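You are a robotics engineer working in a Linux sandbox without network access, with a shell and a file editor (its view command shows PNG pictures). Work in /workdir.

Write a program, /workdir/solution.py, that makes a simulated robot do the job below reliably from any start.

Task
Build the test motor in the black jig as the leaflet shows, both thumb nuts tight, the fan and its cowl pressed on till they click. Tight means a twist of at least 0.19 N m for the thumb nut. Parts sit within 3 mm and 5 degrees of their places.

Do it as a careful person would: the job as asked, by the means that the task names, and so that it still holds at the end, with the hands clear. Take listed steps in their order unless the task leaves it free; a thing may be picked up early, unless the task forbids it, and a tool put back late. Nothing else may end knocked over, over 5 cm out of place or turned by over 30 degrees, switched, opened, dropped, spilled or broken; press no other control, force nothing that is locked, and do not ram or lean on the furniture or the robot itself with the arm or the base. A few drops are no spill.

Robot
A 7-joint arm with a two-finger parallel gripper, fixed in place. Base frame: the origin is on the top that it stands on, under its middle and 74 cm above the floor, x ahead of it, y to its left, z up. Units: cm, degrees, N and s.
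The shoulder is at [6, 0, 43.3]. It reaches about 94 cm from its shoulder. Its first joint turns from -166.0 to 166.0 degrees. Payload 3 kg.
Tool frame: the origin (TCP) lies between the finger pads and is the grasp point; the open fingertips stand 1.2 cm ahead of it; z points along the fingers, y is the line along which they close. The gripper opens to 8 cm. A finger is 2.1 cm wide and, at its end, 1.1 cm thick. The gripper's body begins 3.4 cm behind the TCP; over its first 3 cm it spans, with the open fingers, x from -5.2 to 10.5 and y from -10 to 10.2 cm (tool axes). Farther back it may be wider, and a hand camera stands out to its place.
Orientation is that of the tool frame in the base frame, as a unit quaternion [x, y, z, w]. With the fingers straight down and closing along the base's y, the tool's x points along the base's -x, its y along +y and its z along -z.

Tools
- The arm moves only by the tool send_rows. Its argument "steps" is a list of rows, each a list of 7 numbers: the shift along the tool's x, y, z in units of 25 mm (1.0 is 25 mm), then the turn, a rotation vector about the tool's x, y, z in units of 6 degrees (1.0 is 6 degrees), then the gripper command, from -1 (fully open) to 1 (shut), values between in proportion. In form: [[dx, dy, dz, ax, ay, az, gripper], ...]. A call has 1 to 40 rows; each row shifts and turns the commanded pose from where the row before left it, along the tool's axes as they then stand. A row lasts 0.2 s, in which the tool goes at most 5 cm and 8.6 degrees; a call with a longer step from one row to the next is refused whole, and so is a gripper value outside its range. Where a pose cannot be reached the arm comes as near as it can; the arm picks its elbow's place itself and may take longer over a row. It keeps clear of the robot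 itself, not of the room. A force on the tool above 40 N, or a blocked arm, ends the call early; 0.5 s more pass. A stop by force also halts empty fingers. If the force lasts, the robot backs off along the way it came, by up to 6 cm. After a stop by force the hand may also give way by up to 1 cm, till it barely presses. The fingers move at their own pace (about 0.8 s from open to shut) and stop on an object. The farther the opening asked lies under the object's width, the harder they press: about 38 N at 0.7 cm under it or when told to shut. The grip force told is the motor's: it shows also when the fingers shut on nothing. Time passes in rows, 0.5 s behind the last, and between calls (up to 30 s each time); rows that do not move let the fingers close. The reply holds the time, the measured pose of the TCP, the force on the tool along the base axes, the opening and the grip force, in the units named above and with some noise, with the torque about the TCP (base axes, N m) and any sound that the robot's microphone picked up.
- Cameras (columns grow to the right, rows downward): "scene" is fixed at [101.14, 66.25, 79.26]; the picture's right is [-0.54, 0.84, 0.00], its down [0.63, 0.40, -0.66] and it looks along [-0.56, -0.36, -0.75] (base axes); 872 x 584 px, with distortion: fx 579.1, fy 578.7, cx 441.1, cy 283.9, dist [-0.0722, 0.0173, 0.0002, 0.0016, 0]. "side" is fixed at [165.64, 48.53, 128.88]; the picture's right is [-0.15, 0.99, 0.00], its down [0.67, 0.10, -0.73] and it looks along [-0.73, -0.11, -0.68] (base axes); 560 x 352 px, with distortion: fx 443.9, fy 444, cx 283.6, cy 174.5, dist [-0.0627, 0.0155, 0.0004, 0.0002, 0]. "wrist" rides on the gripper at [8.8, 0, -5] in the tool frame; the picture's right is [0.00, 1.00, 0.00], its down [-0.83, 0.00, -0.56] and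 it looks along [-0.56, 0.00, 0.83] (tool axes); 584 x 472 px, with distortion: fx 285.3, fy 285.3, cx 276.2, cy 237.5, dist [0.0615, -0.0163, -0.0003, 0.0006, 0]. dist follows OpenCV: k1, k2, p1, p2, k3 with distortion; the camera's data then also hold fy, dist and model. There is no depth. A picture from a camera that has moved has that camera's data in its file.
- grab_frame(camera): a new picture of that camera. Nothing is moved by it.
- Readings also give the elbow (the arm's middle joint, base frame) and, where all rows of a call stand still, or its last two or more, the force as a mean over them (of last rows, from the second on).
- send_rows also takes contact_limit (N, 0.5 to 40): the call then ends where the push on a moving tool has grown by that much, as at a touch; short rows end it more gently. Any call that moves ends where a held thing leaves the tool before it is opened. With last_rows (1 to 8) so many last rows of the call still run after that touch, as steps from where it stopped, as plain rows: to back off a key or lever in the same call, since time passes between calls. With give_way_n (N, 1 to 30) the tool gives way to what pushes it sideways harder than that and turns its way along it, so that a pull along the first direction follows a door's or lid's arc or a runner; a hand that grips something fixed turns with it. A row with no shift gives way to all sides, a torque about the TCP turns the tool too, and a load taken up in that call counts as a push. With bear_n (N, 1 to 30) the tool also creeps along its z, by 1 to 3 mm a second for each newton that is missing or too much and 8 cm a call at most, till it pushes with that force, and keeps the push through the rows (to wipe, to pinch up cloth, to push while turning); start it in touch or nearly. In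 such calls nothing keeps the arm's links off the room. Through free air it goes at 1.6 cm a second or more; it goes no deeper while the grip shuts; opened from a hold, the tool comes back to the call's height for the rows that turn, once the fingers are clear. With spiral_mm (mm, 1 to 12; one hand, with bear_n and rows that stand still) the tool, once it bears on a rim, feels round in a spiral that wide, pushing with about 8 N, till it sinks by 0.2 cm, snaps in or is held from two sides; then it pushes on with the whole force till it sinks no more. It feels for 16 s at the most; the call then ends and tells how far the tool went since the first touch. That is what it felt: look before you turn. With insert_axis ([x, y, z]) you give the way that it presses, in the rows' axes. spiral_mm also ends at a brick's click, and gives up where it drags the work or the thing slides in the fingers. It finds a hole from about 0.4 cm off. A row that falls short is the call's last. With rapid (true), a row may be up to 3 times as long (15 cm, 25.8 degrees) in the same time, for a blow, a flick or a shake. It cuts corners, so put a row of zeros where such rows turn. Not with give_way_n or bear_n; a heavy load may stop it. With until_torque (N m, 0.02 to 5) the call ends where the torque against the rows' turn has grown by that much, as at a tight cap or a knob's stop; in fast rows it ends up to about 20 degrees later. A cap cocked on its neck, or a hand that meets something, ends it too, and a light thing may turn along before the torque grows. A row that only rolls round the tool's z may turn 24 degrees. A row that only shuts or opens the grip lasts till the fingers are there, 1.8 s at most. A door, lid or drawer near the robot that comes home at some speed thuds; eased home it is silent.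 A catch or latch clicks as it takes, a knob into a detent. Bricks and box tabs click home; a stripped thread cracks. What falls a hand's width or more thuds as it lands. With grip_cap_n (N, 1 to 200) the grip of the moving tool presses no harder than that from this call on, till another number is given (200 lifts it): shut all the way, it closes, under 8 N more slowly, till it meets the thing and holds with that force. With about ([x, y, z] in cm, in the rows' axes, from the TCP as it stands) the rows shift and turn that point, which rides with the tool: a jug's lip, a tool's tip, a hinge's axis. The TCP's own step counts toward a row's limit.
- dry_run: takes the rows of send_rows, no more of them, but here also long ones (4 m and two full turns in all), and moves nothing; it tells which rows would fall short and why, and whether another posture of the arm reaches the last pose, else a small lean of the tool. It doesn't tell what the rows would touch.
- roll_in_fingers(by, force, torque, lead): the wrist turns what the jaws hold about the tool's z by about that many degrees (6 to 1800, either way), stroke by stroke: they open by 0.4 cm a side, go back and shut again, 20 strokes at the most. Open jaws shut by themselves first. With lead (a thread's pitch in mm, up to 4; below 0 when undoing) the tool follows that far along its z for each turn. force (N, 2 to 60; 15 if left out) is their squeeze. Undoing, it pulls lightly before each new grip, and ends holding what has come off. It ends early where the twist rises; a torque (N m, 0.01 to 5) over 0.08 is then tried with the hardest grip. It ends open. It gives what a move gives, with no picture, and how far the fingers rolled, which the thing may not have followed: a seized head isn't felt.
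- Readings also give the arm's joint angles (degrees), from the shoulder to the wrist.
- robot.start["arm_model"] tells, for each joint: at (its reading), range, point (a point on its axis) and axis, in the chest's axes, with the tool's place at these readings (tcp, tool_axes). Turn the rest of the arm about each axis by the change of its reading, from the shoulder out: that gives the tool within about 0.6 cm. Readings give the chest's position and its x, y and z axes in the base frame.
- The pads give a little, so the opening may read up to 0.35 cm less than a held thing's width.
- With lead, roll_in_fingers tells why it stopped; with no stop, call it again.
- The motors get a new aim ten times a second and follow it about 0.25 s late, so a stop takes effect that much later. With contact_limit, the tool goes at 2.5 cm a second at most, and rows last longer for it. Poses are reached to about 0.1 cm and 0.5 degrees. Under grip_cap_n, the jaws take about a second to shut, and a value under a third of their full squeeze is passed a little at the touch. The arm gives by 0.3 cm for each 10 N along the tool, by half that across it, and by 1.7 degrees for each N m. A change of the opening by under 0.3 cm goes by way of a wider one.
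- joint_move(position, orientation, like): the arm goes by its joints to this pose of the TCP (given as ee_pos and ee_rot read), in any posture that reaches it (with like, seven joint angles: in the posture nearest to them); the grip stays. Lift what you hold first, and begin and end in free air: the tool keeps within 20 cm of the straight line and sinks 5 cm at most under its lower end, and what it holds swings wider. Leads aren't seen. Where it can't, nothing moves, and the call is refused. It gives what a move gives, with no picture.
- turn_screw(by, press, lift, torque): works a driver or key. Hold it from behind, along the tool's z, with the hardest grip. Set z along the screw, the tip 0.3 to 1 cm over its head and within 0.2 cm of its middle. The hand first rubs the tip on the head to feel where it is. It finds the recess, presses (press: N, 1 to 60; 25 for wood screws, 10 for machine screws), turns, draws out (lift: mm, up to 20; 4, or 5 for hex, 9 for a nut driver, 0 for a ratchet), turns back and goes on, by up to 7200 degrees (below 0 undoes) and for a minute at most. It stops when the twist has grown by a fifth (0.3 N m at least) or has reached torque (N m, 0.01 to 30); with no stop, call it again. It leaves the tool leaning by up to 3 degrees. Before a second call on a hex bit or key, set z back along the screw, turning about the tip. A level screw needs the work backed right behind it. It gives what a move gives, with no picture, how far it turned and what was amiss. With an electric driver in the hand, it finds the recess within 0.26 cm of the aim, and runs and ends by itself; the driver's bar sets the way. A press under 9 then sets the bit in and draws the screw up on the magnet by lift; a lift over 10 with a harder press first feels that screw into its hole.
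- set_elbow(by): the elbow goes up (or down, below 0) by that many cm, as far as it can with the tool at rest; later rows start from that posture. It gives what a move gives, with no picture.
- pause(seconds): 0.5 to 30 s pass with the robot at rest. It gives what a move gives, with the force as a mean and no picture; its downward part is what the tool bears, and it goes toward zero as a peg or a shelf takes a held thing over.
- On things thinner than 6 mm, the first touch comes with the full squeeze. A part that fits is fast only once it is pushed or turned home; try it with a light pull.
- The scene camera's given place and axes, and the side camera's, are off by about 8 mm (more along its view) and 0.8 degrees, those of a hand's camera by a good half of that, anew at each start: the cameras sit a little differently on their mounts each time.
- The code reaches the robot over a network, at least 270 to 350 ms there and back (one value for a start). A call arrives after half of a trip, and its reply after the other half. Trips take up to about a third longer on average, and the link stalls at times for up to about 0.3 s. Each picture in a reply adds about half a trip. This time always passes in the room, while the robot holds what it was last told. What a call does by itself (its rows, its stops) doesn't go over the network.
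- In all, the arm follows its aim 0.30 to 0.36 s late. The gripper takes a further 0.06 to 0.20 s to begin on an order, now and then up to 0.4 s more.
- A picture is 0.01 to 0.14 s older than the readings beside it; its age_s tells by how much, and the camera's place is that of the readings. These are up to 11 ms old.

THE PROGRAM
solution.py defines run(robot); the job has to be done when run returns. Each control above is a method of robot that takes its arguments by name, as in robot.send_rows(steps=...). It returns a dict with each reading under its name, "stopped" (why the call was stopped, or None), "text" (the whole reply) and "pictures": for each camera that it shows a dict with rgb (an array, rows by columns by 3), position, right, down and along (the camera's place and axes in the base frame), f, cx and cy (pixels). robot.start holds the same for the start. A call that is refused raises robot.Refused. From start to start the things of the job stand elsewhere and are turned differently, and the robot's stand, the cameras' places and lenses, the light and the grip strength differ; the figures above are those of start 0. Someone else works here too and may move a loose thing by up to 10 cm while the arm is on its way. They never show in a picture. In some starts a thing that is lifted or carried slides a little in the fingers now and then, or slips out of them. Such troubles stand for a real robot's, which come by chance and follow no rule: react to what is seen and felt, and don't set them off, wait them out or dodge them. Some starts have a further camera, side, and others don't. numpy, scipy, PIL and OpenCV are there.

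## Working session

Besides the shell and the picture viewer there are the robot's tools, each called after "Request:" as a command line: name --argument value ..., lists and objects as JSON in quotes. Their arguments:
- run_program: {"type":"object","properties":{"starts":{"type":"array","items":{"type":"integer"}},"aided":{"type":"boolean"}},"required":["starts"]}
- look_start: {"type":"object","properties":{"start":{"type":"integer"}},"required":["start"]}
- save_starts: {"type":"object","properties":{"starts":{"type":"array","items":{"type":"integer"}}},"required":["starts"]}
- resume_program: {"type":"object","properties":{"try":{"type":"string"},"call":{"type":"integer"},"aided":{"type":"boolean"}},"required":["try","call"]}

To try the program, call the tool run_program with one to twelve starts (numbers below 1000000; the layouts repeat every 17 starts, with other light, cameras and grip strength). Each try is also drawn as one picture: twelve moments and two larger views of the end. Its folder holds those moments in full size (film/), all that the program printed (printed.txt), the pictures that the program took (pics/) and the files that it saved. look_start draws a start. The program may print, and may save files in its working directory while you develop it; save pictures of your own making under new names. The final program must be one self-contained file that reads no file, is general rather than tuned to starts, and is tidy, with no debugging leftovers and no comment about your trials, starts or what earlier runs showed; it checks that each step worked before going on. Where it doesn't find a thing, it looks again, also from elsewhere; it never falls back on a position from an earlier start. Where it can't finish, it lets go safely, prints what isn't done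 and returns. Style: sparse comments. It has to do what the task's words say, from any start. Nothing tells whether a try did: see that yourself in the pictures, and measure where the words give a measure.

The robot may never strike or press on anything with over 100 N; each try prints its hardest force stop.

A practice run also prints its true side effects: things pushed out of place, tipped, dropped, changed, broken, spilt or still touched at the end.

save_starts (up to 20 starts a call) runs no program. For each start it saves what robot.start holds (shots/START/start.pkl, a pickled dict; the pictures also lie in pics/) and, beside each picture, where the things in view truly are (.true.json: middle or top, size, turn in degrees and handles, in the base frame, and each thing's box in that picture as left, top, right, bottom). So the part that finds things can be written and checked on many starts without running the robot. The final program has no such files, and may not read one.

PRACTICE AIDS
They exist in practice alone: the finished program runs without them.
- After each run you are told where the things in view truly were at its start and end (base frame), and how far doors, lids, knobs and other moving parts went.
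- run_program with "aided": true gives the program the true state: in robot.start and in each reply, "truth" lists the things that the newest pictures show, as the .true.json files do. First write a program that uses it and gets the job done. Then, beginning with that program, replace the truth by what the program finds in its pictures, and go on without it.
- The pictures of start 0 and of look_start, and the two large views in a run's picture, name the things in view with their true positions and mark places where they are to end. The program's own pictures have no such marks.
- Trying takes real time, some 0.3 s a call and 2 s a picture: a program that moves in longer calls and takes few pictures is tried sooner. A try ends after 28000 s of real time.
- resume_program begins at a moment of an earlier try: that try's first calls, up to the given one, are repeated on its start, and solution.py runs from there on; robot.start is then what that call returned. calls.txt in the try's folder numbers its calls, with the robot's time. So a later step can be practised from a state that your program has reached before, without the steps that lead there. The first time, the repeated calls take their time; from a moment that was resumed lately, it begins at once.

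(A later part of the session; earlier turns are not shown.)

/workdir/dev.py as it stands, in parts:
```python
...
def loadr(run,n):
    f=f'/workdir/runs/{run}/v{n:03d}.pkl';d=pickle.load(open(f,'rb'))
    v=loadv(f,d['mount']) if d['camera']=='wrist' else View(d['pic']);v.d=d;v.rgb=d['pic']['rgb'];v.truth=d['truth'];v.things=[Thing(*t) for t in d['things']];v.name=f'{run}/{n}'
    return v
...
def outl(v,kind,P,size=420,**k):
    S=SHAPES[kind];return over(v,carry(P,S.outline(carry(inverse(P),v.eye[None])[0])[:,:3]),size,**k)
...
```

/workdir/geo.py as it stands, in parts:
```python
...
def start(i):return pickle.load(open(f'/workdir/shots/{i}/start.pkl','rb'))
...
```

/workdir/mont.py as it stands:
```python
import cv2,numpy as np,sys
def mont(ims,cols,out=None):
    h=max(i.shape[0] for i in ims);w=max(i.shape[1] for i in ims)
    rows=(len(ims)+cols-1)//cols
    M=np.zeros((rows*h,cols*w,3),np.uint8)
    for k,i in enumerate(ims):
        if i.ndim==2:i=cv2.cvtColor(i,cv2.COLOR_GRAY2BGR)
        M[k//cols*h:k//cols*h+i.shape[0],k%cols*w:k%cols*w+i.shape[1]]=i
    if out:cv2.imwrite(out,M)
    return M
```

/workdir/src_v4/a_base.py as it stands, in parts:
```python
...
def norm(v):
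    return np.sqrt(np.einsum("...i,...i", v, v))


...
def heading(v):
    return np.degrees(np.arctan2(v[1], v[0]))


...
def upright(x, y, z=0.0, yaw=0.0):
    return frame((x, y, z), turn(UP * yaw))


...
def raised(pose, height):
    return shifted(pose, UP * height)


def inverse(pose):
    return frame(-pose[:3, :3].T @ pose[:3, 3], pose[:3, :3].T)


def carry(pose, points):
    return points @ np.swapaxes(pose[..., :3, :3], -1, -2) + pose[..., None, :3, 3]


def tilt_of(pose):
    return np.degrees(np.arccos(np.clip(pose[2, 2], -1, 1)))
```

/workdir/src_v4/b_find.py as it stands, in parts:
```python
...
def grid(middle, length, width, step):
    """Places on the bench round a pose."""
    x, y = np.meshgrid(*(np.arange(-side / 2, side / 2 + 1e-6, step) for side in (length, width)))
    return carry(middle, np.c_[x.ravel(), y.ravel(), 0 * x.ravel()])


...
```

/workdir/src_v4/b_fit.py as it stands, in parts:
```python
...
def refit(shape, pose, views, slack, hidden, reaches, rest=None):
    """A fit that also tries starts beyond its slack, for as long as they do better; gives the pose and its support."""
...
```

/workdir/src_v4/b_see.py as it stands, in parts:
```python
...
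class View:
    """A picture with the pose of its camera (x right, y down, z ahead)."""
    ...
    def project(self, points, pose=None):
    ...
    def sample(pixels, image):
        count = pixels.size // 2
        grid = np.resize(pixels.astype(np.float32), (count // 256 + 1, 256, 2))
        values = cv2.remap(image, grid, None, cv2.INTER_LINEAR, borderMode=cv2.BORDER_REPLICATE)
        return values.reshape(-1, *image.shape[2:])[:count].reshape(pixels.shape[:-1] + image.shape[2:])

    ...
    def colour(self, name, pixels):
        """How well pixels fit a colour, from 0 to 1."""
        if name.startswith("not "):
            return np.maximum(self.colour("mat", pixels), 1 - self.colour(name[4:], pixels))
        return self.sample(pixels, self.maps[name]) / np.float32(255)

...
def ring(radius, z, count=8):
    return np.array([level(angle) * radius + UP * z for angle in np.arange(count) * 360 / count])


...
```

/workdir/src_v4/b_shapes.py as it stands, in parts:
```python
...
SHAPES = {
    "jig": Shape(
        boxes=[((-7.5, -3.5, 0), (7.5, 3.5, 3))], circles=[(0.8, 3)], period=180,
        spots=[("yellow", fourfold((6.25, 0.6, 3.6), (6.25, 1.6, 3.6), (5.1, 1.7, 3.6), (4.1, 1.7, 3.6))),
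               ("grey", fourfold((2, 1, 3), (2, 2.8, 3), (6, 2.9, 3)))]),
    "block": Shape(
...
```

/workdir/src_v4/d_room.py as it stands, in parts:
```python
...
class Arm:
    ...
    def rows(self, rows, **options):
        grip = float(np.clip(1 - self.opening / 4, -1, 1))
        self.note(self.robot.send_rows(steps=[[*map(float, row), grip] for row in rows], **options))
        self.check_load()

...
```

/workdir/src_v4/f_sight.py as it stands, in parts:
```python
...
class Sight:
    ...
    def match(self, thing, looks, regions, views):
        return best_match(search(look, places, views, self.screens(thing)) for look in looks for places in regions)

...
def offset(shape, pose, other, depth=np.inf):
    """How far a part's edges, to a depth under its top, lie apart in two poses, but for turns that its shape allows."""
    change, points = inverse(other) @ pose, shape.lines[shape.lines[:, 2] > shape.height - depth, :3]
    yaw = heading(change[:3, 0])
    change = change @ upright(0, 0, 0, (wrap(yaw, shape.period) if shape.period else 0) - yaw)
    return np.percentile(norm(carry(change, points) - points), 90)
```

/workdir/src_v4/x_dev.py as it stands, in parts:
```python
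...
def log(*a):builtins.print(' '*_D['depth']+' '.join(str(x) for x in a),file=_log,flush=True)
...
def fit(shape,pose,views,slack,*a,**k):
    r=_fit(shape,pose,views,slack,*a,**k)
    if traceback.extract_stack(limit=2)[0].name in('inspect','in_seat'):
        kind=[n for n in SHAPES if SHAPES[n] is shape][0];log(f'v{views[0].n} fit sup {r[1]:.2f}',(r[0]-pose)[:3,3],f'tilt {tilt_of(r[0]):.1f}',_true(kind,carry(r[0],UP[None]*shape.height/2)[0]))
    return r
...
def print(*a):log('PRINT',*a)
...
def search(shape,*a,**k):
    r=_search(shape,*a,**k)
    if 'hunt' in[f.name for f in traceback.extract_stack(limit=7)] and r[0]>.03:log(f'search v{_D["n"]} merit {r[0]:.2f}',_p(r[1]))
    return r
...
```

```bash
cd /workdir; export OMP_NUM_THREADS=1 OPENBLAS_NUM_THREADS=1; cat > t53.py <<'E'
from dev import *
ims=[]
for run,n in (('030_start94',31),('030_start110',46)):
    V=[loadr(run,n+i) for i in range(3)];th=V[0].things
    part=[p for p in th[:11] if p.kind=='bearing' and p.pose[2,3]>2][0]
    scr=[t for t in th if t.pose is not None and t is not part and t.kind not in('unseen','leaflet room')]
    for re in ((16,4,3,2),(4,3,2),(3,2)):
        P,s,_=fit(part.shape,part.pose,V,(.4,.4,.4,3,3,0),scr,re);print(run,re,round(s,2),(P-part.pose)[:3,3],tilt_of(P).round(1))
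        if re[0]==16:W=P
    ims+=[outl(v,'bearing',W,260) for v in V]+[outl(v,'bearing',P,260) for v in V]
cv2.imwrite('v/a.png',np.vstack([np.hstack(ims[:6]),np.hstack(ims[6:])]))
E
python3 t53.py; grep -n '"bearing"' -A6 src/b_shapes.py | head -30; grep -n '"front shield": ' -A8 src/b_shapes.py | head -12
```

```text
030_start94 (16, 4, 3, 2) 0.65 [-0.125  0.072 -0.606] 2.9
030_start94 (4, 3, 2) 0.72 [-0.202  0.05   0.023] 3.3
030_start94 (3, 2) 0.51 [-0.062  0.05  -0.272] 2.6
030_start110 (16, 4, 3, 2) 0.78 [-0.04  -0.033 -0.391] 2.0
030_start110 (4, 3, 2) 0.78 [-0.038 -0.035 -0.379] 2.0
030_start110 (3, 2) 0.74 [-0.018 -0.045 -0.293] 1.6
36:    "bearing": Shape(
37-        tubes=[(0.58, 1.27, 0.03, 1.18)], circles=[(0.78, 1.2), (1.08, 1.2)],
38-        spots=[("orange", ring(0.9, 1.2)), ("not orange", ring(2, 1.2))]),
39-    "stator": Shape(
40-        tubes=[(1.78, 2.28, 0.6, 4.38), (1.8, 2.2, 4.38, 4.96), (1.8, 2.15, 0.04, 0.6)],
41-        spots=[("copper", ring(2, 4.8)), ("dark", ring(0.7, 4.6))]),
42-    "rotor": Shape(
--
80:    "bearing": Tumble([(0, 90, 0)], "orange", [("edge", ring(0.9, 0.6)), ("edge", ring(1.25, 0.1), ring(1.25, 1.1))]),
81-    "stator": Tumble([(0, 90, 0)], "black", [("black", ring(1.4, 2), ring(1.4, 3)), ("copper", ring(1, 0.3), ring(1, 4.7))]),
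82-    "rotor": Tumble([(0, 90, 0)], "black", [
83-        ("grey", ring(1, 5), ring(1, 5.8)), ("edge", *(ring(0.4, z, 4) for z in (0.5, 2, 8.5, 10)))]),
84-    "housing": Tumble([(0, 90, 0)], "blue", [("blue", ring(2, 3.1)), ("blue", ring(2.4, 0.6), ring(2.4, 5.6))]),
85-    "rear shield": Tumble([(0, 180, 0)], "pale", [
86-        ("pale", ring(1.8, 0.8)), ("pale", fourfold((3.5, 0.8, 0.8), (5.3, 0.8, 0.8))), ("edge", ring(1.3, 0))]),
31:    "front shield": Shape(
32-        tubes=[(0.62, 1.4, 0, 0.75), (1.4, 2.84, 0, 1.0), (1.4, 1.6, 1.0, 1.25)]
33-        + both_ends((0, 0.55, 1.0, 7.2, STUD), (0, 0.3, 7.2, 9.4, STUD)),
34-        boxes=mirrored(((2.5, -1.2, 0), (5.7, 1.2, 1.0))), period=180,
35-        spots=[("pale", ring(2.3, 1)), ("not pale", ring(3.8, 0.5)), ("pale", fourfold((3.5, 0.8, 1), (5.3, 0.8, 1)))]),
36-    "bearing": Shape(
37-        tubes=[(0.58, 1.27, 0.03, 1.18)], circles=[(0.78, 1.2), (1.08, 1.2)],
38-        spots=[("orange", ring(0.9, 1.2)), ("not orange", ring(2, 1.2))]),
39-    "stator": Shape(
--
77:    "front shield": Tumble([(107, 0, 0)], "metal", [
78-        ("metal", ring(0.6, 0.2)), ("metal", fourfold(*((STUD, 0.3, z) for z in (2.5, 4, 5.5, 7, 8.5))),
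```

View /workdir/v/a.png

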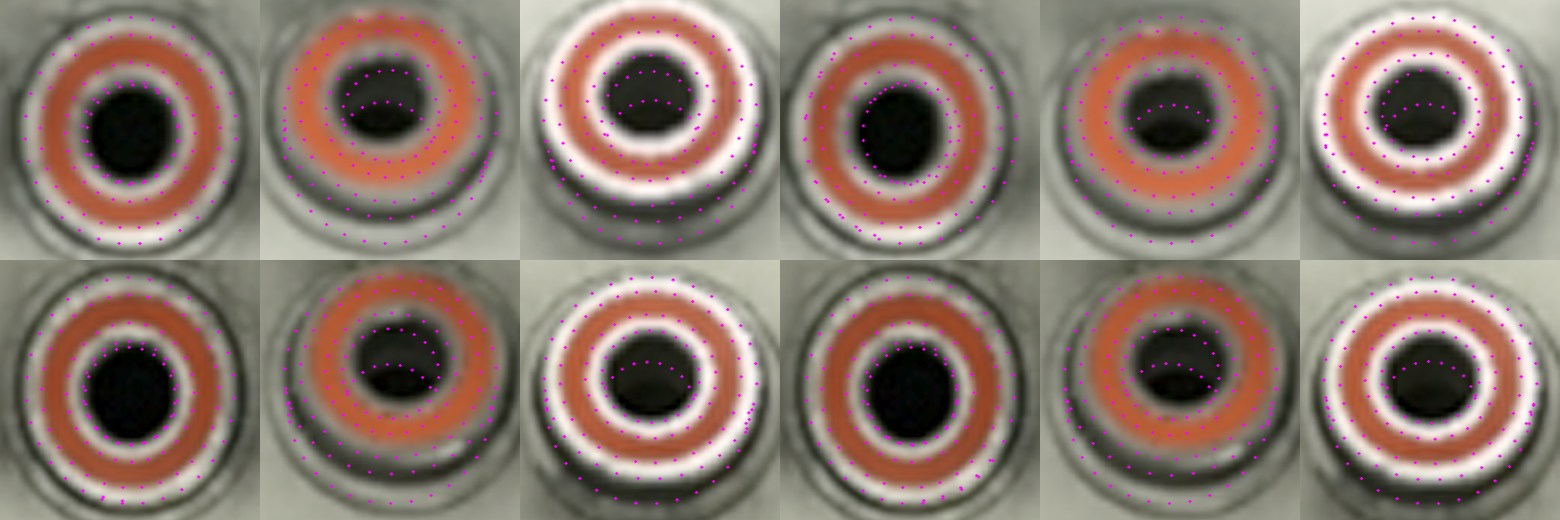

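```bash
cd /workdir; export OMP_NUM_THREADS=1 OPENBLAS_NUM_THREADS=1; df -h /workdir | tail -1; cat > t54.py <<'E'
from dev import *
import re,sys
out=[]
runs=sorted(glob.glob('runs/02[689]_*')+glob.glob('runs/030_*'))[int(sys.argv[1])::2]
for d in runs:
    run=os.path.basename(d);L=open(d+'/log.txt').read().split('\n')
    for a,b in zip(L,L[1:]):
        m=re.match(r'\s*\[inspect\] #\d+ ([a-z ]+?)  ',a);k=re.match(r'\s*v(\d+) fit',b)
        if not(m and k):continue
        kind=m[1];n=int(k[1])
        try:V=[loadr(run,n+i) for i in range(3)]
        except Exception as e:continue
        th=V[0].things
        if V[2].d['held'] or any(t.pose is None for t in th[:11]):continue
        B=[t for t in th if t.kind=='jig'][0]
        part=[p for p in th[:11] if p.kind==kind and p.loose and norm((p.pose-B.pose)[:2,3])<2][0]
        scr=[t for t in th if t.pose is not None and t is not part and t.kind not in('unseen','leaflet room')]
        spin=3*bool(part.shape.period);r={}
        def go(tag):
            for re_ in ((16,4,3,2),(4,3,2)):
                P,s,_=fit(part.shape,part.pose,V,(.4,.4,.4,3,3,spin),scr,re_);r[tag,re_[0]]=(s,*(P-part.pose)[:3,3],offset(part.shape,P,part.pose,5),offset(part.shape,raised(P,max(part.pose[2,3]-P[2,3],0)),part.pose,5))
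        go('plain')
        for v in V:fit(B.shape,B.pose,[v],np.zeros(6),[t for t in scr if t is not B]+[part],(4,3,2),mount_slack=(.1,.1,.1,.4,.4,.4))
        go('jig')
        out.append((run,n,kind+str(int(part.pose[2,3])),r))
pickle.dump(out,open(f'insp{sys.argv[1]}.pkl','wb'))
E
(python3 t54.py 0 & python3 t54.py 1; wait); cat > t55.py <<'E'
import pickle,numpy as np
np.set_printoptions(precision=2,suppress=True,linewidth=170)
O=pickle.load(open('insp0.pkl','rb'))+pickle.load(open('insp1.pkl','rb'))
for kind in sorted({o[2] for o in O}):
    for key in O[0][3]:
        A=np.array([o[3][key] for o in O if o[2]==kind]);print(kind.ljust(14),key,len(A),'sup',A[:,0].mean().round(2),A[:,0].min().round(2),'mean',A[:,1:4].mean(0),'sd',A[:,1:4].std(0),'worst',np.sort(A[:,4])[-3:],'clamped',np.sort(A[:,5])[-3:])
E
python3 t55.py
```

```text
/dev/vda        252G  8.6G   73G  11% /
bearing3       ('plain', 16) 29 sup 0.76 0.59 mean [-0.02  0.03 -0.1 ] sd [0.06 0.06 0.14] worst [0.33 0.43 0.68] clamped [0.19 0.2  0.29]
bearing3       ('plain', 4) 29 sup 0.76 0.59 mean [-0.02  0.02 -0.07] sd [0.07 0.06 0.1 ] worst [0.3  0.31 0.42] clamped [0.18 0.21 0.3 ]
bearing3       ('jig', 16) 29 sup 0.8 0.62 mean [-0.02  0.01 -0.02] sd [0.05 0.06 0.03] worst [0.16 0.16 0.18] clamped [0.15 0.16 0.18]
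bearing3       ('jig', 4) 29 sup 0.8 0.57 mean [-0.02  0.01 -0.03] sd [0.06 0.06 0.06] worst [0.16 0.2  0.32] clamped [0.14 0.15 0.2 ]
bearing9       ('plain', 16) 26 sup 0.69 0.58 mean [ 0.05  0.02 -0.1 ] sd [0.07 0.05 0.08] worst [0.27 0.32 0.37] clamped [0.16 0.2  0.25]
bearing9       ('plain', 4) 26 sup 0.69 0.5 mean [ 0.04  0.02 -0.1 ] sd [0.05 0.05 0.08] worst [0.27 0.28 0.29] clamped [0.14 0.14 0.21]
bearing9       ('jig', 16) 26 sup 0.75 0.63 mean [ 0.04  0.02 -0.07] sd [0.06 0.05 0.05] worst [0.19 0.19 0.28] clamped [0.15 0.17 0.24]
bearing9       ('jig', 4) 26 sup 0.74 0.64 mean [ 0.04  0.02 -0.06] sd [0.04 0.05 0.05] worst [0.19 0.19 0.24] clamped [0.13 0.15 0.2 ]
front shield2  ('plain', 16) 7 sup 0.61 0.57 mean [-0.    0.01 -0.04] sd [0.05 0.04 0.06] worst [0.12 0.17 0.19] clamped [0.07 0.08 0.19]
front shield2  ('plain', 4) 7 sup 0.61 0.57 mean [-0.01  0.01 -0.04] sd [0.05 0.04 0.06] worst [0.14 0.15 0.16] clamped [0.08 0.08 0.15]
front shield2  ('jig', 16) 7 sup 0.63 0.59 mean [0.01 0.01 0.  ] sd [0.03 0.04 0.02] worst [0.09 0.09 0.1 ] clamped [0.09 0.09 0.1 ]
front shield2  ('jig', 4) 7 sup 0.63 0.58 mean [ 0.01  0.01 -0.  ] sd [0.03 0.04 0.03] worst [0.09 0.09 0.1 ] clamped [0.09 0.09 0.1 ]
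front shield3  ('plain', 16) 22 sup 0.57 0.44 mean [ 0.01  0.01 -0.02] sd [0.05 0.06 0.07] worst [0.16 0.18 0.2 ] clamped [0.15 0.15 0.16]
front shield3  ('plain', 4) 22 sup 0.57 0.44 mean [ 0.01  0.01 -0.02] sd [0.05 0.06 0.07] worst [0.15 0.16 0.18] clamped [0.14 0.15 0.16]
front shield3  ('jig', 16) 22 sup 0.61 0.5 mean [0.02 0.02 0.  ] sd [0.03 0.04 0.02] worst [0.08 0.08 0.09] clamped [0.08 0.08 0.08]
front shield3  ('jig', 4) 22 sup 0.61 0.5 mean [ 0.02  0.02 -0.  ] sd [0.03 0.04 0.02] worst [0.08 0.08 0.1 ] clamped [0.08 0.08 0.09]
housing3       ('plain', 16) 13 sup 0.68 0.59 mean [ 0.01  0.03 -0.1 ] sd [0.05 0.07 0.07] worst [0.21 0.21 0.21] clamped [0.11 0.11 0.12]
housing3       ('plain', 4) 13 sup 0.68 0.6 mean [ 0.01  0.03 -0.1 ] sd [0.05 0.07 0.07] worst [0.21 0.21 0.21] clamped [0.11 0.11 0.12]
housing3       ('jig', 16) 13 sup 0.74 0.67 mean [ 0.03  0.02 -0.06] sd [0.04 0.08 0.05] worst [0.17 0.18 0.21] clamped [0.11 0.12 0.13]
housing3       ('jig', 4) 13 sup 0.74 0.69 mean [ 0.03  0.02 -0.06] sd [0.04 0.08 0.04] worst [0.16 0.18 0.21] clamped [0.11 0.12 0.13]
housing4       ('plain', 16) 13 sup 0.7 0.58 mean [ 0.04 -0.01 -0.09] sd [0.06 0.07 0.07] worst [0.2  0.24 0.25] clamped [0.13 0.14 0.17]
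housing4       ('plain', 4) 13 sup 0.7 0.56 mean [ 0.04 -0.01 -0.09] sd [0.06 0.07 0.07] worst [0.2  0.24 0.25] clamped [0.13 0.14 0.17]
housing4       ('jig', 16) 13 sup 0.74 0.66 mean [ 0.06  0.02 -0.05] sd [0.06 0.07 0.03] worst [0.17 0.18 0.18] clamped [0.15 0.15 0.18]
housing4       ('jig', 4) 13 sup 0.74 0.65 mean [ 0.07  0.02 -0.05] sd [0.06 0.07 0.03] worst [0.17 0.18 0.18] clamped [0.15 0.15 0.18]
rear shield9   ('plain', 16) 26 sup 0.56 0.41 mean [ 0.01  0.01 -0.09] sd [0.05 0.04 0.07] worst [0.26 0.28 0.4 ] clamped [0.13 0.13 0.16]
rear shield9   ('plain', 4) 26 sup 0.55 0.43 mean [ 0.01  0.   -0.07] sd [0.05 0.04 0.07] worst [0.24 0.26 0.36] clamped [0.14 0.14 0.16]
rear shield9   ('jig', 16) 26 sup 0.6 0.47 mean [ 0.01  0.   -0.09] sd [0.06 0.03 0.04] worst [0.21 0.21 0.26] clamped [0.11 0.13 0.14]
rear shield9   ('jig', 4) 26 sup 0.6 0.48 mean [ 0.01  0.   -0.09] sd [0.06 0.03 0.04] worst [0.2  0.21 0.24] clamped [0.11 0.12 0.14]
rotor1         ('plain', 16) 26 sup 0.54 0.44 mean [-0.07 -0.03 -0.04] sd [0.13 0.16 0.09] worst [0.23 0.25 0.35] clamped [0.17 0.2  0.25]
rotor1         ('plain', 4) 26 sup 0.54 0.47 mean [-0.05 -0.05 -0.04] sd [0.09 0.15 0.08] worst [0.19 0.22 0.26] clamped [0.15 0.18 0.19]
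rotor1         ('jig', 16) 26 sup 0.55 0.43 mean [-0.03 -0.03 -0.01] sd [0.11 0.18 0.06] worst [0.18 0.18 0.2 ] clamped [0.18 0.18 0.19]
rotor1         ('jig', 4) 26 sup 0.56 0.42 mean [-0.05 -0.04 -0.01] sd [0.09 0.16 0.05] worst [0.16 0.17 0.18] clamped [0.16 0.17 0.18]
stator3        ('plain', 16) 13 sup 0.5 0.43 mean [-0.01 -0.   -0.2 ] sd [0.08 0.06 0.08] worst [0.32 0.32 0.36] clamped [0.15 0.18 0.21]
stator3        ('plain', 4) 13 sup 0.5 0.44 mean [ 0.01  0.01 -0.15] sd [0.07 0.05 0.08] worst [0.25 0.26 0.28] clamped [0.1  0.13 0.17]
stator3        ('jig', 16) 13 sup 0.54 0.43 mean [ 0.01  0.   -0.19] sd [0.05 0.05 0.04] worst [0.24 0.25 0.31] clamped [0.09 0.11 0.11]
stator3        ('jig', 4) 13 sup 0.54 0.43 mean [ 0.02  0.   -0.16] sd [0.04 0.04 0.04] worst [0.21 0.22 0.22] clamped [0.09 0.1  0.1 ]
stator4        ('plain', 16) 13 sup 0.49 0.45 mean [-0.01  0.01 -0.15] sd [0.06 0.05 0.05] worst [0.23 0.23 0.34] clamped [0.11 0.14 0.15]
stator4        ('plain', 4) 13 sup 0.49 0.45 mean [ 0.    0.01 -0.14] sd [0.06 0.05 0.04] worst [0.2  0.22 0.25] clamped [0.11 0.12 0.14]
stator4        ('jig', 16) 13 sup 0.51 0.44 mean [ 0.03  0.   -0.16] sd [0.06 0.04 0.06] worst [0.28 0.31 0.32] clamped [0.12 0.13 0.13]
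stator4        ('jig', 4) 13 sup 0.51 0.46 mean [ 0.04  0.   -0.15] sd [0.05 0.05 0.04] worst [0.24 0.25 0.26] clamped [0.12 0.12 0.14]
```

```bash
cd /workdir; export OMP_NUM_THREADS=1 OPENBLAS_NUM_THREADS=1; cat sheet.py | head -20; cat > t56.py <<'E'
from dev import *
ims=[]
for n in (1,2,5,7):
    v=loadr('030_start107',n)
    merit, jig, _ = search(SHAPES["jig"], grid(upright(40, 0), 70, 130, 0.5), [v], count=3)
    print(n,v.d['camera'],merit,jig)
    if jig is not None:
        bench = max((jig, jig @ upright(0, 0, 0, 180)),key=lambda pose: v.colour("mat", v.project(grid(pose @ upright(0, 23), 80, 6, 1))).mean())
        m, leaflet, _ = search(SHAPES["leaflet"], grid(bench @ upright(0, 27), 60, 22, 0.7), [v], count=3,yaws=heading(bench[:3, 0]) + np.arange(-20, 21, 4));print('leaf',m,None if leaflet is None else inverse(bench)@leaflet)
    ims.append(cv2.resize(np.ascontiguousarray(v.rgb[...,::-1]),(872,584)))
print([(t['name'],t['centre']) for t in loadr('030_start107',1).truth if 'jig' in t['name'] or 'leaf' in t['name']])
cv2.imwrite('v/a.png',np.hstack(ims[:2]))
E
python3 t56.py; sed -n '12,30p;55,76p' src/b_shapes.py
```

```text
from dev import *
import sys
ims=[]
for a in sys.argv[1:]:
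    run,n=a.split(':');im=cv2.resize(loadr(run,int(n)).rgb[::-1,::-1,::-1].copy(),(438,354),interpolation=cv2.INTER_AREA);cv2.putText(im,a[4:],(4,14),0,.5,(255,0,255),1);ims.append(im)
while len(ims)%3:ims.append(0*ims[0])
cv2.imwrite('v/a.png',np.vstack([np.hstack(ims[i:i+3]) for i in range(0,len(ims),3)]))
1 scene 0.1302118071128867 [[ 0.345 -0.939  0.    11.548]
 [ 0.939  0.345  0.    51.497]
 [ 0.     0.     1.     0.   ]
 [ 0.     0.     0.     1.   ]]
leaf 0.04346601530211144 [[ 0.924 -0.331 -0.191 13.847]
 [ 0.382  0.8    0.462 38.52 ]
 [ 0.    -0.5    0.866  0.6  ]
 [ 0.     0.     0.     1.   ]]
2 side 0.09014922040348919 [[ 0.616 -0.787  0.    32.666]
 [ 0.787  0.616  0.    60.272]
 [ 0.     0.     1.     0.   ]
 [ 0.     0.     0.     1.   ]]
leaf 0.12310295685662781 [[ 1.     0.019  0.011  3.651]
 [-0.022  0.866  0.5   38.353]
 [ 0.    -0.5    0.866  0.6  ]
 [ 0.     0.     0.     1.   ]]
5 scene 0.12270381285234068 [[ 0.345 -0.939  0.    11.548]
 [ 0.939  0.345  0.    51.493]
 [ 0.     0.     1.     0.   ]
 [ 0.     0.     0.     1.   ]]
leaf 0.041627571896081364 [[ 0.924 -0.332 -0.191 13.857]
 [ 0.383  0.8    0.462 38.538]
 [ 0.    -0.5    0.866  0.6  ]
 [ 0.     0.     0.     1.   ]]
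7 scene 0.13702295098131326 [[ 0.345 -0.939  0.    11.545]
 [ 0.939  0.345  0.    51.488]
 [ 0.     0.     1.     0.   ]
 [ 0.     0.     0.     1.   ]]
leaf 0.04299852178150974 [[ 0.924 -0.332 -0.191 13.873]
 [ 0.383  0.8    0.462 38.542]
 [ 0.    -0.5    0.866  0.6  ]
 [ 0.     0.     0.     1.   ]]
[]
def fourfold(*points):
    return np.array([(sx * x, sy * y, z) for x, y, z in points for sx in (-1, 1) for sy in (-1, 1)])


STUD = 4.6
SHAPES = {
    "jig": Shape(
        boxes=[((-7.5, -3.5, 0), (7.5, 3.5, 3))], circles=[(0.8, 3)], period=180,
        spots=[("yellow", fourfold((6.25, 0.6, 3.6), (6.25, 1.6, 3.6), (5.1, 1.7, 3.6), (4.1, 1.7, 3.6))),
               ("grey", fourfold((2, 1, 3), (2, 2.8, 3), (6, 2.9, 3)))]),
    "block": Shape(
        boxes=[((-2.2, -2.2, 0), (2.2, 2.2, 3.5))] + mirrored(((2.2, -1.1, 0), (4.4, 1.1, 0.4))), circles=[(0.6, 3.5)], period=180,
        spots=[("black", ring(1.9, 3.3), ring(1.9, 0.3)), ("not black", ring(5, 2)),
               ("black", fourfold((1.9, 1.9, 3.3), (4, 0.7, 0.4)))]),
    "leaflet": Shape(
        boxes=[((-21, 0, 0), (21, 0.1, 29.7))], period=360, rest=frame((0, 0, 0.6), turn((-30, 0, 0))),
        spots=[("white", [(x, 0, z) for x in np.linspace(-19, 19, 9) for z in np.linspace(2, 28, 6)]),
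               ("edge", [(x, 0, z) for x in np.linspace(-20, 20, 9) for z in (0, 29.7)],
                [(x, 0, z) for x in (-21, 21) for z in range(3, 28, 4)])]),
        spots=[("yellow", ring(0.85, 2.7), ring(0.5, 0.8, 4)), ("not yellow", ring(2.2, 2))]),
    "fan": Shape(
        tubes=[(0.37, 0.8, 0.2, 2), (0.37, 2.1, 0, 0.2)],
        spots=[("grey", ring(1.7, 0.3), ring(0.58, 2, 4)), ("not grey", ring(2.8, 0.3))]),
    "cowl": Shape(
        tubes=[(2.6, 2.84, 0, 2.96), (0, 2.6, 2.84, 2.96)], circles=product((0.66, 1.06, 1.32, 1.68, 1.95, 2.3), (2.8, 3)),
        spots=[("black", ring(2.5, 2.8), ring(2.5, 0.3)), ("not black", ring(3.7, 1.5)), ("edge", ring(1.5, 3), ring(2.4, 3))]),
}
SHAPES.update({
    "jig fittings": Shape(boxes=mirrored(((5.7, -2.1, 3), (6.7, 2.1, 3.7)), ((3.6, 1.25, 3), (5.7, 2.1, 3.7)),
                                         ((7.5, -1.4, 0), (10.5, 1.4, 0.6)))),
    "stand": Shape(boxes=[((-20, -12.9, 6.7), (14.65, 21.7, 10.25)), ((-20, 11.5, 10), (-9, 22.5, 120))],
                   tubes=[(0, 10.8, 0, 7), (0, 8.5, 10, 48, 6), (0, 10, 10, 24, -2)]),
    "leaflet room": Shape(boxes=[((-22, -1, -2), (22, 20, 30.7))]),
    "motor": Shape(tubes=[(0, 2.9, 3, 13)] + both_ends((0, 1.25, 3, 14.2, STUD))),
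    "wall": Shape(boxes=[((-70, 45, 0), (70, 55, 110))]),
    "unseen": Shape(boxes=[((-50, -18, 0), (50, 32, 11.5))]),
})

# The ways a dropped part may lie, the colour that is absent round it, and those it shows from any side, from its heart outwards.
Tumble = namedtuple("Tumble", "rotations absent spots")
TUMBLES = {
```

View /workdir/v/a.png

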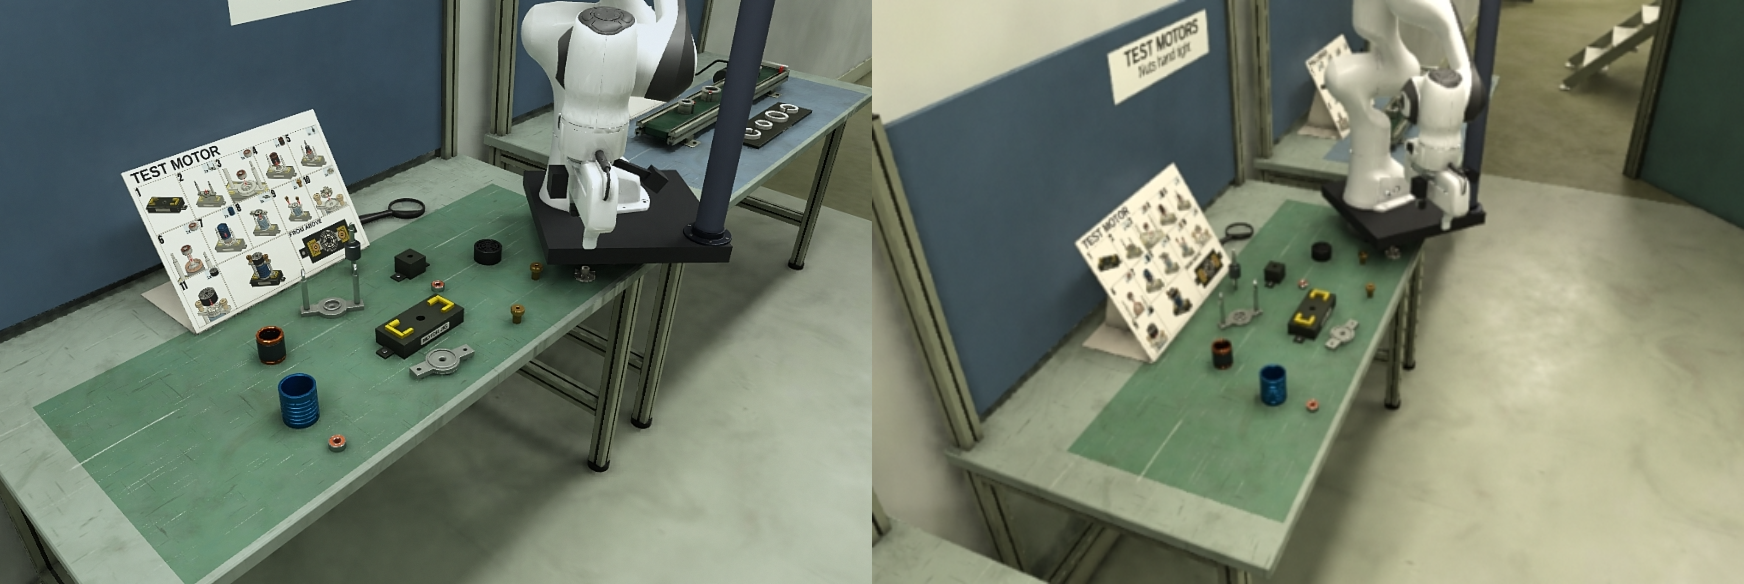

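```bash
cd /workdir; export OMP_NUM_THREADS=1 OPENBLAS_NUM_THREADS=1; ls shots | tr '\n' ' '; cat bench.py | head -30; cat > t56.py <<'E'
from dev import *
for n in (1,2):
    v=loadr('030_start107',n);S=SHAPES['jig']
    merit, jig, _ = search(S, grid(upright(40, 0), 70, 130, 0.5), [v], count=3)
    print(merit,[v.colour(c,v.project(carry(jig,p))).mean() for c,p in S.spots],fit(S,jig,[v],(.8,.8,0,0,0,8),(),(12,2,1.5))[1])
    r,g,b=np.moveaxis(np.log(v.smooth+6),-1,0);T=np.array([r-b,g-(r+b)/2,(r+g+b)/3])
    plain = np.vstack([T[:, (abs(T[0]) < 0.3) & (g > 4)].T[::7], (0, 0.2, 4.7)]);mat = plain[plain[:, 1] >= 0.72 * np.percentile(plain[:, 1], 95)]
    print('mat est',np.median(mat,0),np.percentile(plain[:,1],[5,25,50,75,90,95,99]))
    for c,p in S.spots:print(c,np.median(v.sample(v.project(carry(jig,p)),np.moveaxis(T,0,-1).copy()),0))
    print('mat true',np.median(v.sample(v.project(grid(jig,30,30,1)),np.moveaxis(T,0,-1).copy()),0))
E
python3 t56.py
```

```text
0 1 10 11 12 13 14 15 16 17 2 22 28 3 34 4 5 6 7 8 9 from dev import *
import sys
RUNS=sorted(d[5:] for d in glob.glob('runs/02[0126]_*'))
def survey(run):
    n=1;ds=[]
    while True:
        d=pickle.load(open(f'runs/{run}/v{n:03d}.pkl','rb'))
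        T={t[0]:t[1] for t in d['things']}
        if T['unseen'] is None and T['jig'] is not None:break
        if d['camera']=='wrist':ds.append(n)
        n+=1
    job,v=jobfrom(run,n);s=int(run.split('start')[1])%17
    views=[loadv(f'/workdir/runs/{run}/v{k:03d}.pkl',d['mount']) for k in ds]
    block=[t for t in job.arm.things if t.kind=='block'][0]
    true=[upright(*t['centre'][:2],0,t['yaw']) for t in truth(s)[:11]]
    return job,views,true,block
0.1302118071128867 [np.float32(0.5085784), np.float32(0.6552288)] 0.5067135
mat est [-0.074  0.245  4.745] [0.031 0.079 0.107 0.17  0.248 0.259 0.277]
yellow [0.174 0.187 3.808]
grey [0.158 0.157 4.245]
mat true [0.115 0.136 4.385]
0.09014922040348919 [np.float32(0.42230392), np.float32(0.6271242)] 0.4444244
mat est [0.049 0.243 4.699] [0.05  0.072 0.092 0.125 0.232 0.253 0.276]
yellow [0.286 0.17  4.054]
grey [0.269 0.154 4.23 ]
mat true [0.208 0.132 4.833]
```

Request:
save_starts --starts '[200,201,202,203,204,205,206,207,208,209,210,211,212,213,214,215,216,217,218,219]'

```text
shots/200: start.pkl, pics/000_scene.true.json, pics/000_wrist.true.json, pics/000_side.true.json
shots/201: start.pkl, pics/000_scene.true.json, pics/000_wrist.true.json, pics/000_side.true.json
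shots/202: start.pkl, pics/000_scene.true.json, pics/000_wrist.true.json, pics/000_side.true.json
shots/203: start.pkl, pics/000_scene.true.json, pics/000_wrist.true.json, pics/000_side.true.json
shots/204: start.pkl, pics/000_scene.true.json, pics/000_wrist.true.json, pics/000_side.true.json
shots/205: start.pkl, pics/000_scene.true.json, pics/000_wrist.true.json, pics/000_side.true.json
shots/206: start.pkl, pics/000_scene.true.json, pics/000_wrist.true.json, pics/000_side.true.json
shots/207: start.pkl, pics/000_scene.true.json, pics/000_wrist.true.json, pics/000_side.true.json
shots/208: start.pkl, pics/000_scene.true.json, pics/000_wrist.true.json, pics/000_side.true.json
shots/209: start.pkl, pics/000_scene.true.json, pics/000_wrist.true.json, pics/000_side.true.json
shots/210: start.pkl, pics/000_scene.true.json, pics/000_wrist.true.json, pics/000_side.true.json
shots/211: start.pkl, pics/000_scene.true.json, pics/000_wrist.true.json, pics/000_side.true.json
shots/212: start.pkl, pics/000_scene.true.json, pics/000_wrist.true.json, pics/000_side.true.json
shots/213: start.pkl, pics/000_scene.true.json, pics/000_wrist.true.json, pics/000_side.true.json
shots/214: start.pkl, pics/000_scene.true.json, pics/000_wrist.true.json, pics/000_side.true.json
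shots/215: start.pkl, pics/000_scene.true.json, pics/000_wrist.true.json, pics/000_side.true.json
shots/216: start.pkl, pics/000_scene.true.json, pics/000_wrist.true.json, pics/000_side.true.json
shots/217: start.pkl, pics/000_scene.true.json, pics/000_wrist.true.json, pics/000_side.true.json
shots/218: start.pkl, pics/000_scene.true.json, pics/000_wrist.true.json, pics/000_side.true.json
shots/219: start.pkl, pics/000_scene.true.json, pics/000_wrist.true.json, pics/000_side.true.json
```

Request:
save_starts --starts '[220,221,222,223,224,225,226,227,228,229,230,231,232,233,234,235,236,237,238,239]'

```text
shots/220: start.pkl, pics/000_scene.true.json, pics/000_wrist.true.json, pics/000_side.true.json
shots/221: start.pkl, pics/000_scene.true.json, pics/000_wrist.true.json, pics/000_side.true.json
shots/222: start.pkl, pics/000_scene.true.json, pics/000_wrist.true.json, pics/000_side.true.json
shots/223: start.pkl, pics/000_scene.true.json, pics/000_wrist.true.json, pics/000_side.true.json
shots/224: start.pkl, pics/000_scene.true.json, pics/000_wrist.true.json, pics/000_side.true.json
shots/225: start.pkl, pics/000_scene.true.json, pics/000_wrist.true.json, pics/000_side.true.json
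shots/226: start.pkl, pics/000_scene.true.json, pics/000_wrist.true.json, pics/000_side.true.json
shots/227: start.pkl, pics/000_scene.true.json, pics/000_wrist.true.json, pics/000_side.true.json
shots/228: start.pkl, pics/000_scene.true.json, pics/000_wrist.true.json, pics/000_side.true.json
shots/229: start.pkl, pics/000_scene.true.json, pics/000_wrist.true.json, pics/000_side.true.json
shots/230: start.pkl, pics/000_scene.true.json, pics/000_wrist.true.json, pics/000_side.true.json
shots/231: start.pkl, pics/000_scene.true.json, pics/000_wrist.true.json, pics/000_side.true.json
shots/232: start.pkl, pics/000_scene.true.json, pics/000_wrist.true.json, pics/000_side.true.json
shots/233: start.pkl, pics/000_scene.true.json, pics/000_wrist.true.json, pics/000_side.true.json
shots/234: start.pkl, pics/000_scene.true.json, pics/000_wrist.true.json, pics/000_side.true.json
shots/235: start.pkl, pics/000_scene.true.json, pics/000_wrist.true.json, pics/000_side.true.json
shots/236: start.pkl, pics/000_scene.true.json, pics/000_wrist.true.json, pics/000_side.true.json
shots/237: start.pkl, pics/000_scene.true.json, pics/000_wrist.true.json, pics/000_side.true.json
shots/238: start.pkl, pics/000_scene.true.json, pics/000_wrist.true.json, pics/000_side.true.json
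shots/239: start.pkl, pics/000_scene.true.json, pics/000_wrist.true.json, pics/000_side.true.json
```

Request:
save_starts --starts '[240,241,242,243,244,245,246,247,248,249,250,251,252,253,254,255,256,257,258,107]'

```text
shots/240: start.pkl, pics/000_scene.true.json, pics/000_wrist.true.json, pics/000_side.true.json
shots/241: start.pkl, pics/000_scene.true.json, pics/000_wrist.true.json, pics/000_side.true.json
shots/242: start.pkl, pics/000_scene.true.json, pics/000_wrist.true.json, pics/000_side.true.json
shots/243: start.pkl, pics/000_scene.true.json, pics/000_wrist.true.json, pics/000_side.true.json
shots/244: start.pkl, pics/000_scene.true.json, pics/000_wrist.true.json, pics/000_side.true.json
shots/245: start.pkl, pics/000_scene.true.json, pics/000_wrist.true.json, pics/000_side.true.json
shots/246: start.pkl, pics/000_scene.true.json, pics/000_wrist.true.json, pics/000_side.true.json
shots/247: start.pkl, pics/000_scene.true.json, pics/000_wrist.true.json, pics/000_side.true.json
shots/248: start.pkl, pics/000_scene.true.json, pics/000_wrist.true.json, pics/000_side.true.json
shots/249: start.pkl, pics/000_scene.true.json, pics/000_wrist.true.json, pics/000_side.true.json
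shots/250: start.pkl, pics/000_scene.true.json, pics/000_wrist.true.json, pics/000_side.true.json
shots/251: start.pkl, pics/000_scene.true.json, pics/000_wrist.true.json, pics/000_side.true.json
shots/252: start.pkl, pics/000_scene.true.json, pics/000_wrist.true.json, pics/000_side.true.json
shots/253: start.pkl, pics/000_scene.true.json, pics/000_wrist.true.json, pics/000_side.true.json
shots/254: start.pkl, pics/000_scene.true.json, pics/000_wrist.true.json, pics/000_side.true.json
shots/255: start.pkl, pics/000_scene.true.json, pics/000_wrist.true.json, pics/000_side.true.json
shots/256: start.pkl, pics/000_scene.true.json, pics/000_wrist.true.json, pics/000_side.true.json
shots/257: start.pkl, pics/000_scene.true.json, pics/000_wrist.true.json, pics/000_side.true.json
shots/258: start.pkl, pics/000_scene.true.json, pics/000_wrist.true.json, pics/000_side.true.json
shots/107: start.pkl, pics/000_scene.true.json, pics/000_wrist.true.json, pics/000_side.true.json
```

```bash
cd /workdir; export OMP_NUM_THREADS=1 OPENBLAS_NUM_THREADS=1; cat > t57.py <<'E'
from dev import *
import sys
# true benches per layout from runs
B={};LF={};pics=[]
for d in sorted(glob.glob('runs/02[01269]_*')+glob.glob('runs/028_*')+glob.glob('runs/030_*')):
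    s=int(d.split('start')[1]);fs=sorted(glob.glob(d+'/v*.pkl'))
    if len(fs)>30:
        T={t[0]:t[1] for t in pickle.load(open(fs[28],'rb'))['things']};B[s%17]=T['jig'];LF[s%17]=T['leaflet room']
    for f in fs[:1]:
        x=pickle.load(open(f,'rb'))
        if x['camera']!='wrist':pics.append((s,x['camera'],x['pic']))
for d in sorted(glob.glob('shots/*')):
    s=int(d[6:]);P=pickle.load(open(d+'/start.pkl','rb'))['pictures']
    pics+=[(s,c,P[c]) for c in('scene','side') if c in P]
pics=list({p[:2]:p for p in pics}.values())
pickle.dump((B,LF,pics),open('benchpics.pkl','wb'));print(len(B),len(pics))
E
python3 t57.py
cat > t58.py <<'E'
from dev import *
import sys
B,LF,pics=pickle.load(open('benchpics.pkl','rb'));R=[]
for s,c,p in pics[int(sys.argv[1])::2]:
    if s%17 not in B:continue
    v=View(p);t=time.time()
    merit, jig, _ = search(SHAPES["jig"], grid(upright(40, 0), 70, 130, 0.5), [v], count=3)
    if jig is None:R.append((s,c,0,99,0,0,99,0));continue
    bench = max((jig, jig @ upright(0, 0, 0, 180)),key=lambda pose: v.colour("mat", v.project(grid(pose @ upright(0, 23), 80, 6, 1))).mean())
    m, leaflet, _ = search(SHAPES["leaflet"], grid(bench @ upright(0, 27), 60, 22, 0.7), [v], count=3,yaws=heading(bench[:3, 0]) + np.arange(-20, 21, 4))
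    D=inverse(B[s%17])@bench
    R.append((s,c,merit,norm(D[:3,3]),heading(D[:3,0]),m,99 if leaflet is None else norm((inverse(bench)@leaflet-inverse(B[s%17])@LF[s%17])[:3,3]),time.time()-t))
pickle.dump(R,open(f'fb{sys.argv[1]}.pkl','wb'))
E
cat > t59.py <<'E'
import pickle,numpy as np
np.set_printoptions(precision=2,suppress=True,linewidth=170)
R=pickle.load(open('fb0.pkl','rb'))+pickle.load(open('fb1.pkl','rb'))
for c in('scene','side'):
    A=np.array([(r[0],*r[2:]) for r in R if r[1]==c]);print(c,len(A),'time',A[:,6].mean())
    print(A[A[:,1].argsort()[:7]]);print('leaf');print(A[A[:,4].argsort()[:5]]);print('far',np.sort(A[:,2])[-6:],'yaw',np.sort(abs(A[:,3]))[-6:],'leaf',np.sort(A[:,5])[-6:])
E
(python3 t58.py 0 & python3 t58.py 1; wait); python3 t59.py
```

```text
17 199
scene 118 time 2.1371912976442755
[[204.     0.04  31.09 -13.49   0.07  18.01   2.73]
 [242.     0.05  29.04  80.53   0.01  39.5    2.33]
 [ 72.     0.06  37.31  99.81   0.03  18.83   1.13]
 [ 61.     0.07  22.92 -12.98   0.08  14.47   1.73]
 [202.     0.08  29.07 -18.7    0.04   7.77   1.92]
 [ 56.     0.08  62.24 111.18   0.08  29.24   1.61]
 [243.     0.08  72.54 118.79   0.05  29.1    2.27]]
leaf
[[242.     0.05  29.04  80.53   0.01  39.5    2.33]
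 [209.     0.09  27.55  91.85   0.02  33.72   2.49]
 [234.     0.1   70.7   91.6    0.03   2.43   2.97]
 [ 72.     0.06  37.31  99.81   0.03  18.83   1.13]
 [248.     0.09  32.26 179.08   0.03  36.19   2.67]]
far [32.26 32.71 37.31 62.24 70.7  72.54] yaw [ 91.6   91.85  99.81 111.18 118.79 179.08] leaf [20.11 29.1  29.24 33.72 36.19 39.5 ]
side 81 time 2.212758708883215
[[ 204.      0.07   35.25 -119.16    0.02   32.71    1.54]
 [  15.      0.07   30.17  -31.82    0.1    14.59    1.98]
 [ 217.      0.07   35.7    26.8     0.07   36.42    2.38]
 [ 107.      0.09   28.29    6.69    0.12   11.99    2.01]
 [ 200.      0.09   29.48  -38.22    0.05   18.17    2.23]
 [   0.      0.09   31.55  -20.92    0.1     7.84    2.17]
 [ 232.      0.1    33.15 -175.54    0.03   19.94    2.13]]
leaf
[[ 241.      0.55    0.34  179.9     0.02   13.5     1.98]
 [ 214.      0.12   32.01  -89.74    0.02   48.76    2.34]
 [ 258.      0.53    1.44 -179.93    0.02   31.24    2.14]
 [ 204.      0.07   35.25 -119.16    0.02   32.71    1.54]
 [ 232.      0.1    33.15 -175.54    0.03   19.94    2.13]]
far [34.85 35.25 35.7  37.96 43.68 47.76] yaw [175.54 176.03 176.78 179.6  179.9  179.93] leaf [36.42 40.86 42.54 43.92 48.76 48.79]
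```

```bash
cd /workdir; export OMP_NUM_THREADS=1 OPENBLAS_NUM_THREADS=1; cat >> t59.py <<'E'
for c in('scene','side'):
    A=np.array([(r[0],*r[2:]) for r in R if r[1]==c]);ok=(A[:,2]<4)&(abs(A[:,3])<10);lf=ok&(A[:,5]<6)
    print(c,'jig ok',ok.sum(),'of',len(A),'least',np.sort(A[ok,1])[:6],'false best',np.sort(A[A[:,2]>4,1])[-4:],'flipped',A[(A[:,2]<4)&~ok,0],'leaf ok',lf.sum(),np.sort(A[lf,4])[:6],'false leaf',np.sort(A[~lf,4])[-4:])
E
sed -i 's/^    print(A\[A/    if 0:print(A[A/' t59.py; python3 t59.py
cat > t60.py <<'E'
from dev import *
B,LF,pics=pickle.load(open('benchpics.pkl','rb'));rows={}
for s,c,p in pics:
    v=View(p);S=SHAPES['jig'];b=B[s%17]
    P,sup,_=refit(S,b,[v],(1.2,1.2,0,0,0,3),(),(12,2,1.5))
    def col(c,pts):return v.colour(c,v.project(carry(P,pts))).mean()
    rows.setdefault(c,[]).append((s,sup,col('yellow',S.spots[0][1]),col('grey',S.spots[1][1]),col('black',S.spots[1][1]),col('dark',S.spots[1][1]),col('dark',ring(2,3)),col('mat',ring(10,0,12)),col('mat',grid(upright(0,23),80,6,1)),col('mat',grid(upright(0,-23),80,6,1)),col('mat',grid(upright(0,10),80,30,1))))
for c in rows:
    A=np.array(rows[c]);print(c,'s sup yellow grey black dark darkring matring back front all');print(np.percentile(A,[0,2,10,50,90,98,100],axis=0).round(2))
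E
python3 t60.py
```

```text
scene 118 time 2.1371912976442755
side 81 time 2.212758708883215
scene jig ok 104 of 118 least [0.31 0.37 0.41 0.41 0.44 0.45] false best [0.1  0.1  0.14 0.14] flipped [] leaf ok 104 [0.12 0.12 0.14 0.17 0.18 0.19] false leaf [0.07 0.07 0.08 0.08]
side jig ok 58 of 81 least [0.24 0.24 0.25 0.25 0.25 0.25] false best [0.13 0.13 0.13 0.14] flipped [241. 258.] leaf ok 58 [0.15 0.23 0.24 0.27 0.3  0.32] false leaf [0.13 0.13 0.14 0.2 ]Traceback (most recent call last):
  File "/workdir/t60.py", line 5, in <module>
    P,sup,_=refit(S,b,[v],(1.2,1.2,0,0,0,3),(),(12,2,1.5))
    ^^^^^^^
ValueError: not enough values to unpack (expected 3, got 2)
```

```bash
cd /workdir; export OMP_NUM_THREADS=1 OPENBLAS_NUM_THREADS=1; sed -i 's/P,sup,_=refit/P,sup=refit/' t60.py; python3 t60.py; cat >> t59.py <<'E'
A=np.array([(r[0],*r[2:]) for r in R if r[1]=='scene']);print(A[A[:,4].argsort()][14:24])
E
python3 t59.py | tail -10
```

```text
scene s sup yellow grey black dark darkring matring back front all
[[  0.     0.39   0.01   0.55   0.55   0.2    0.18   0.58   0.47   0.     0.7 ]
 [  2.34   0.54   0.93   0.62   0.62   0.36   0.3    0.67   0.49   0.     0.77]
 [ 11.7    0.71   0.98   0.77   0.77   0.56   0.53   0.75   0.68   0.     0.8 ]
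 [155.     0.82   1.     0.91   0.91   0.84   0.81   0.85   0.89   0.01   0.86]
 [246.3    0.92   1.     1.     1.     0.97   1.     0.92   0.98   0.24   0.88]
 [255.66   0.94   1.     1.     1.     1.     1.     1.     1.     0.38   0.89]
 [258.     0.95   1.     1.     1.     1.     1.     1.     1.     0.47   0.9 ]]
side s sup yellow grey black dark darkring matring back front all
[[  0.     0.7    0.99   0.28   0.28   0.03   0.     0.59   0.46   0.     0.63]
 [  1.6    0.71   1.     0.36   0.36   0.14   0.06   0.64   0.48   0.     0.71]
 [  8.     0.77   1.     0.4    0.4    0.44   0.39   0.72   0.65   0.     0.75]
 [218.     0.83   1.     0.53   0.53   0.81   0.85   0.83   0.88   0.2    0.84]
 [250.     0.9    1.     0.82   0.82   0.9    1.     0.92   0.98   0.47   0.89]
 [256.4    0.95   1.     0.89   0.89   0.93   1.     0.97   1.     0.61   0.91]
 [258.     0.95   1.     0.91   0.91   0.96   1.     1.     1.     0.76   0.92]]
[[249.     0.55   1.71   0.28   0.12   2.52   2.07]
 [236.     0.61   1.94  -0.52   0.12   1.49   2.14]
 [225.     0.53   2.09   0.09   0.14   1.01   2.23]
 [ 46.     0.6    1.43  -0.58   0.17   3.67   1.64]
 [203.     0.37   2.     1.41   0.18   1.67   1.91]
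 [257.     0.54   0.68   0.49   0.19   1.63   2.12]
 [250.     0.41   1.86   0.54   0.2    1.33   2.25]
 [228.     0.53   1.14  -0.22   0.23   0.79   2.7 ]
 [218.     0.59   2.59   0.52   0.23   2.28   2.93]
 [ 90.     0.57   2.5   -0.06   0.23   1.5    1.87]]
```

```bash
cd /workdir; export OMP_NUM_THREADS=1 OPENBLAS_NUM_THREADS=1; cat > t60.py <<'E'
from dev import *
B,LF,pics=pickle.load(open('benchpics.pkl','rb'));ims=[]
for s,c,p in pics:
    if c!='scene' or s not in(249,236,225,46,203,257):continue
    v=View(p);v.rgb=p['rgb'];S=SHAPES['leaflet'];b=B[s%17]
    m,P,_=search(S, grid(b @ upright(0, 27), 60, 22, 0.7), [v], count=3,yaws=heading(b[:3, 0]) + np.arange(-20, 21, 4))
    r,g,bl=np.moveaxis(np.log(v.smooth+6),-1,0);T=np.stack([r-bl,g-(r+bl)/2,(r+g+bl)/3],-1)
    print(s,m,[v.colour(c,v.project(carry(P,p))).mean().round(2) for c,p in S.spots],np.median(v.sample(v.project(carry(P,S.spots[0][1])),T),0)-np.median(v.sample(v.project(grid(b,30,30,1)),T),0))
    im=np.ascontiguousarray(v.rgb[...,::-1])
    for u in v.project(carry(P,S.lines[::3,:3])):cv2.circle(im,tuple(u.astype(int)),1,(255,0,255))
    ims.append(cv2.resize(im,(523,350),interpolation=cv2.INTER_AREA))
cv2.imwrite('v/a.png',np.vstack([np.hstack(ims[:3]),np.hstack(ims[3:6])]))
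E
python3 t60.py
```

```text
46 0.3896175921042794 [np.float32(0.75), np.float32(0.91)] [ 0.111 -0.169  0.423]
203 0.16101795626564552 [np.float32(0.74), np.float32(0.62)] [ 0.09  -0.22   0.926]
225 0.13909392919674698 [np.float32(0.78), np.float32(0.63)] [ 0.097 -0.176  0.865]
236 0.11907286580406876 [np.float32(0.76), np.float32(0.69)] [ 0.124 -0.19   0.61 ]
249 0.16844604827334855 [np.float32(0.58), np.float32(0.64)] [ 0.124 -0.176  0.193]
257 0.21767041831715708 [np.float32(0.83), np.float32(0.7)] [ 0.16  -0.181  0.822]
```

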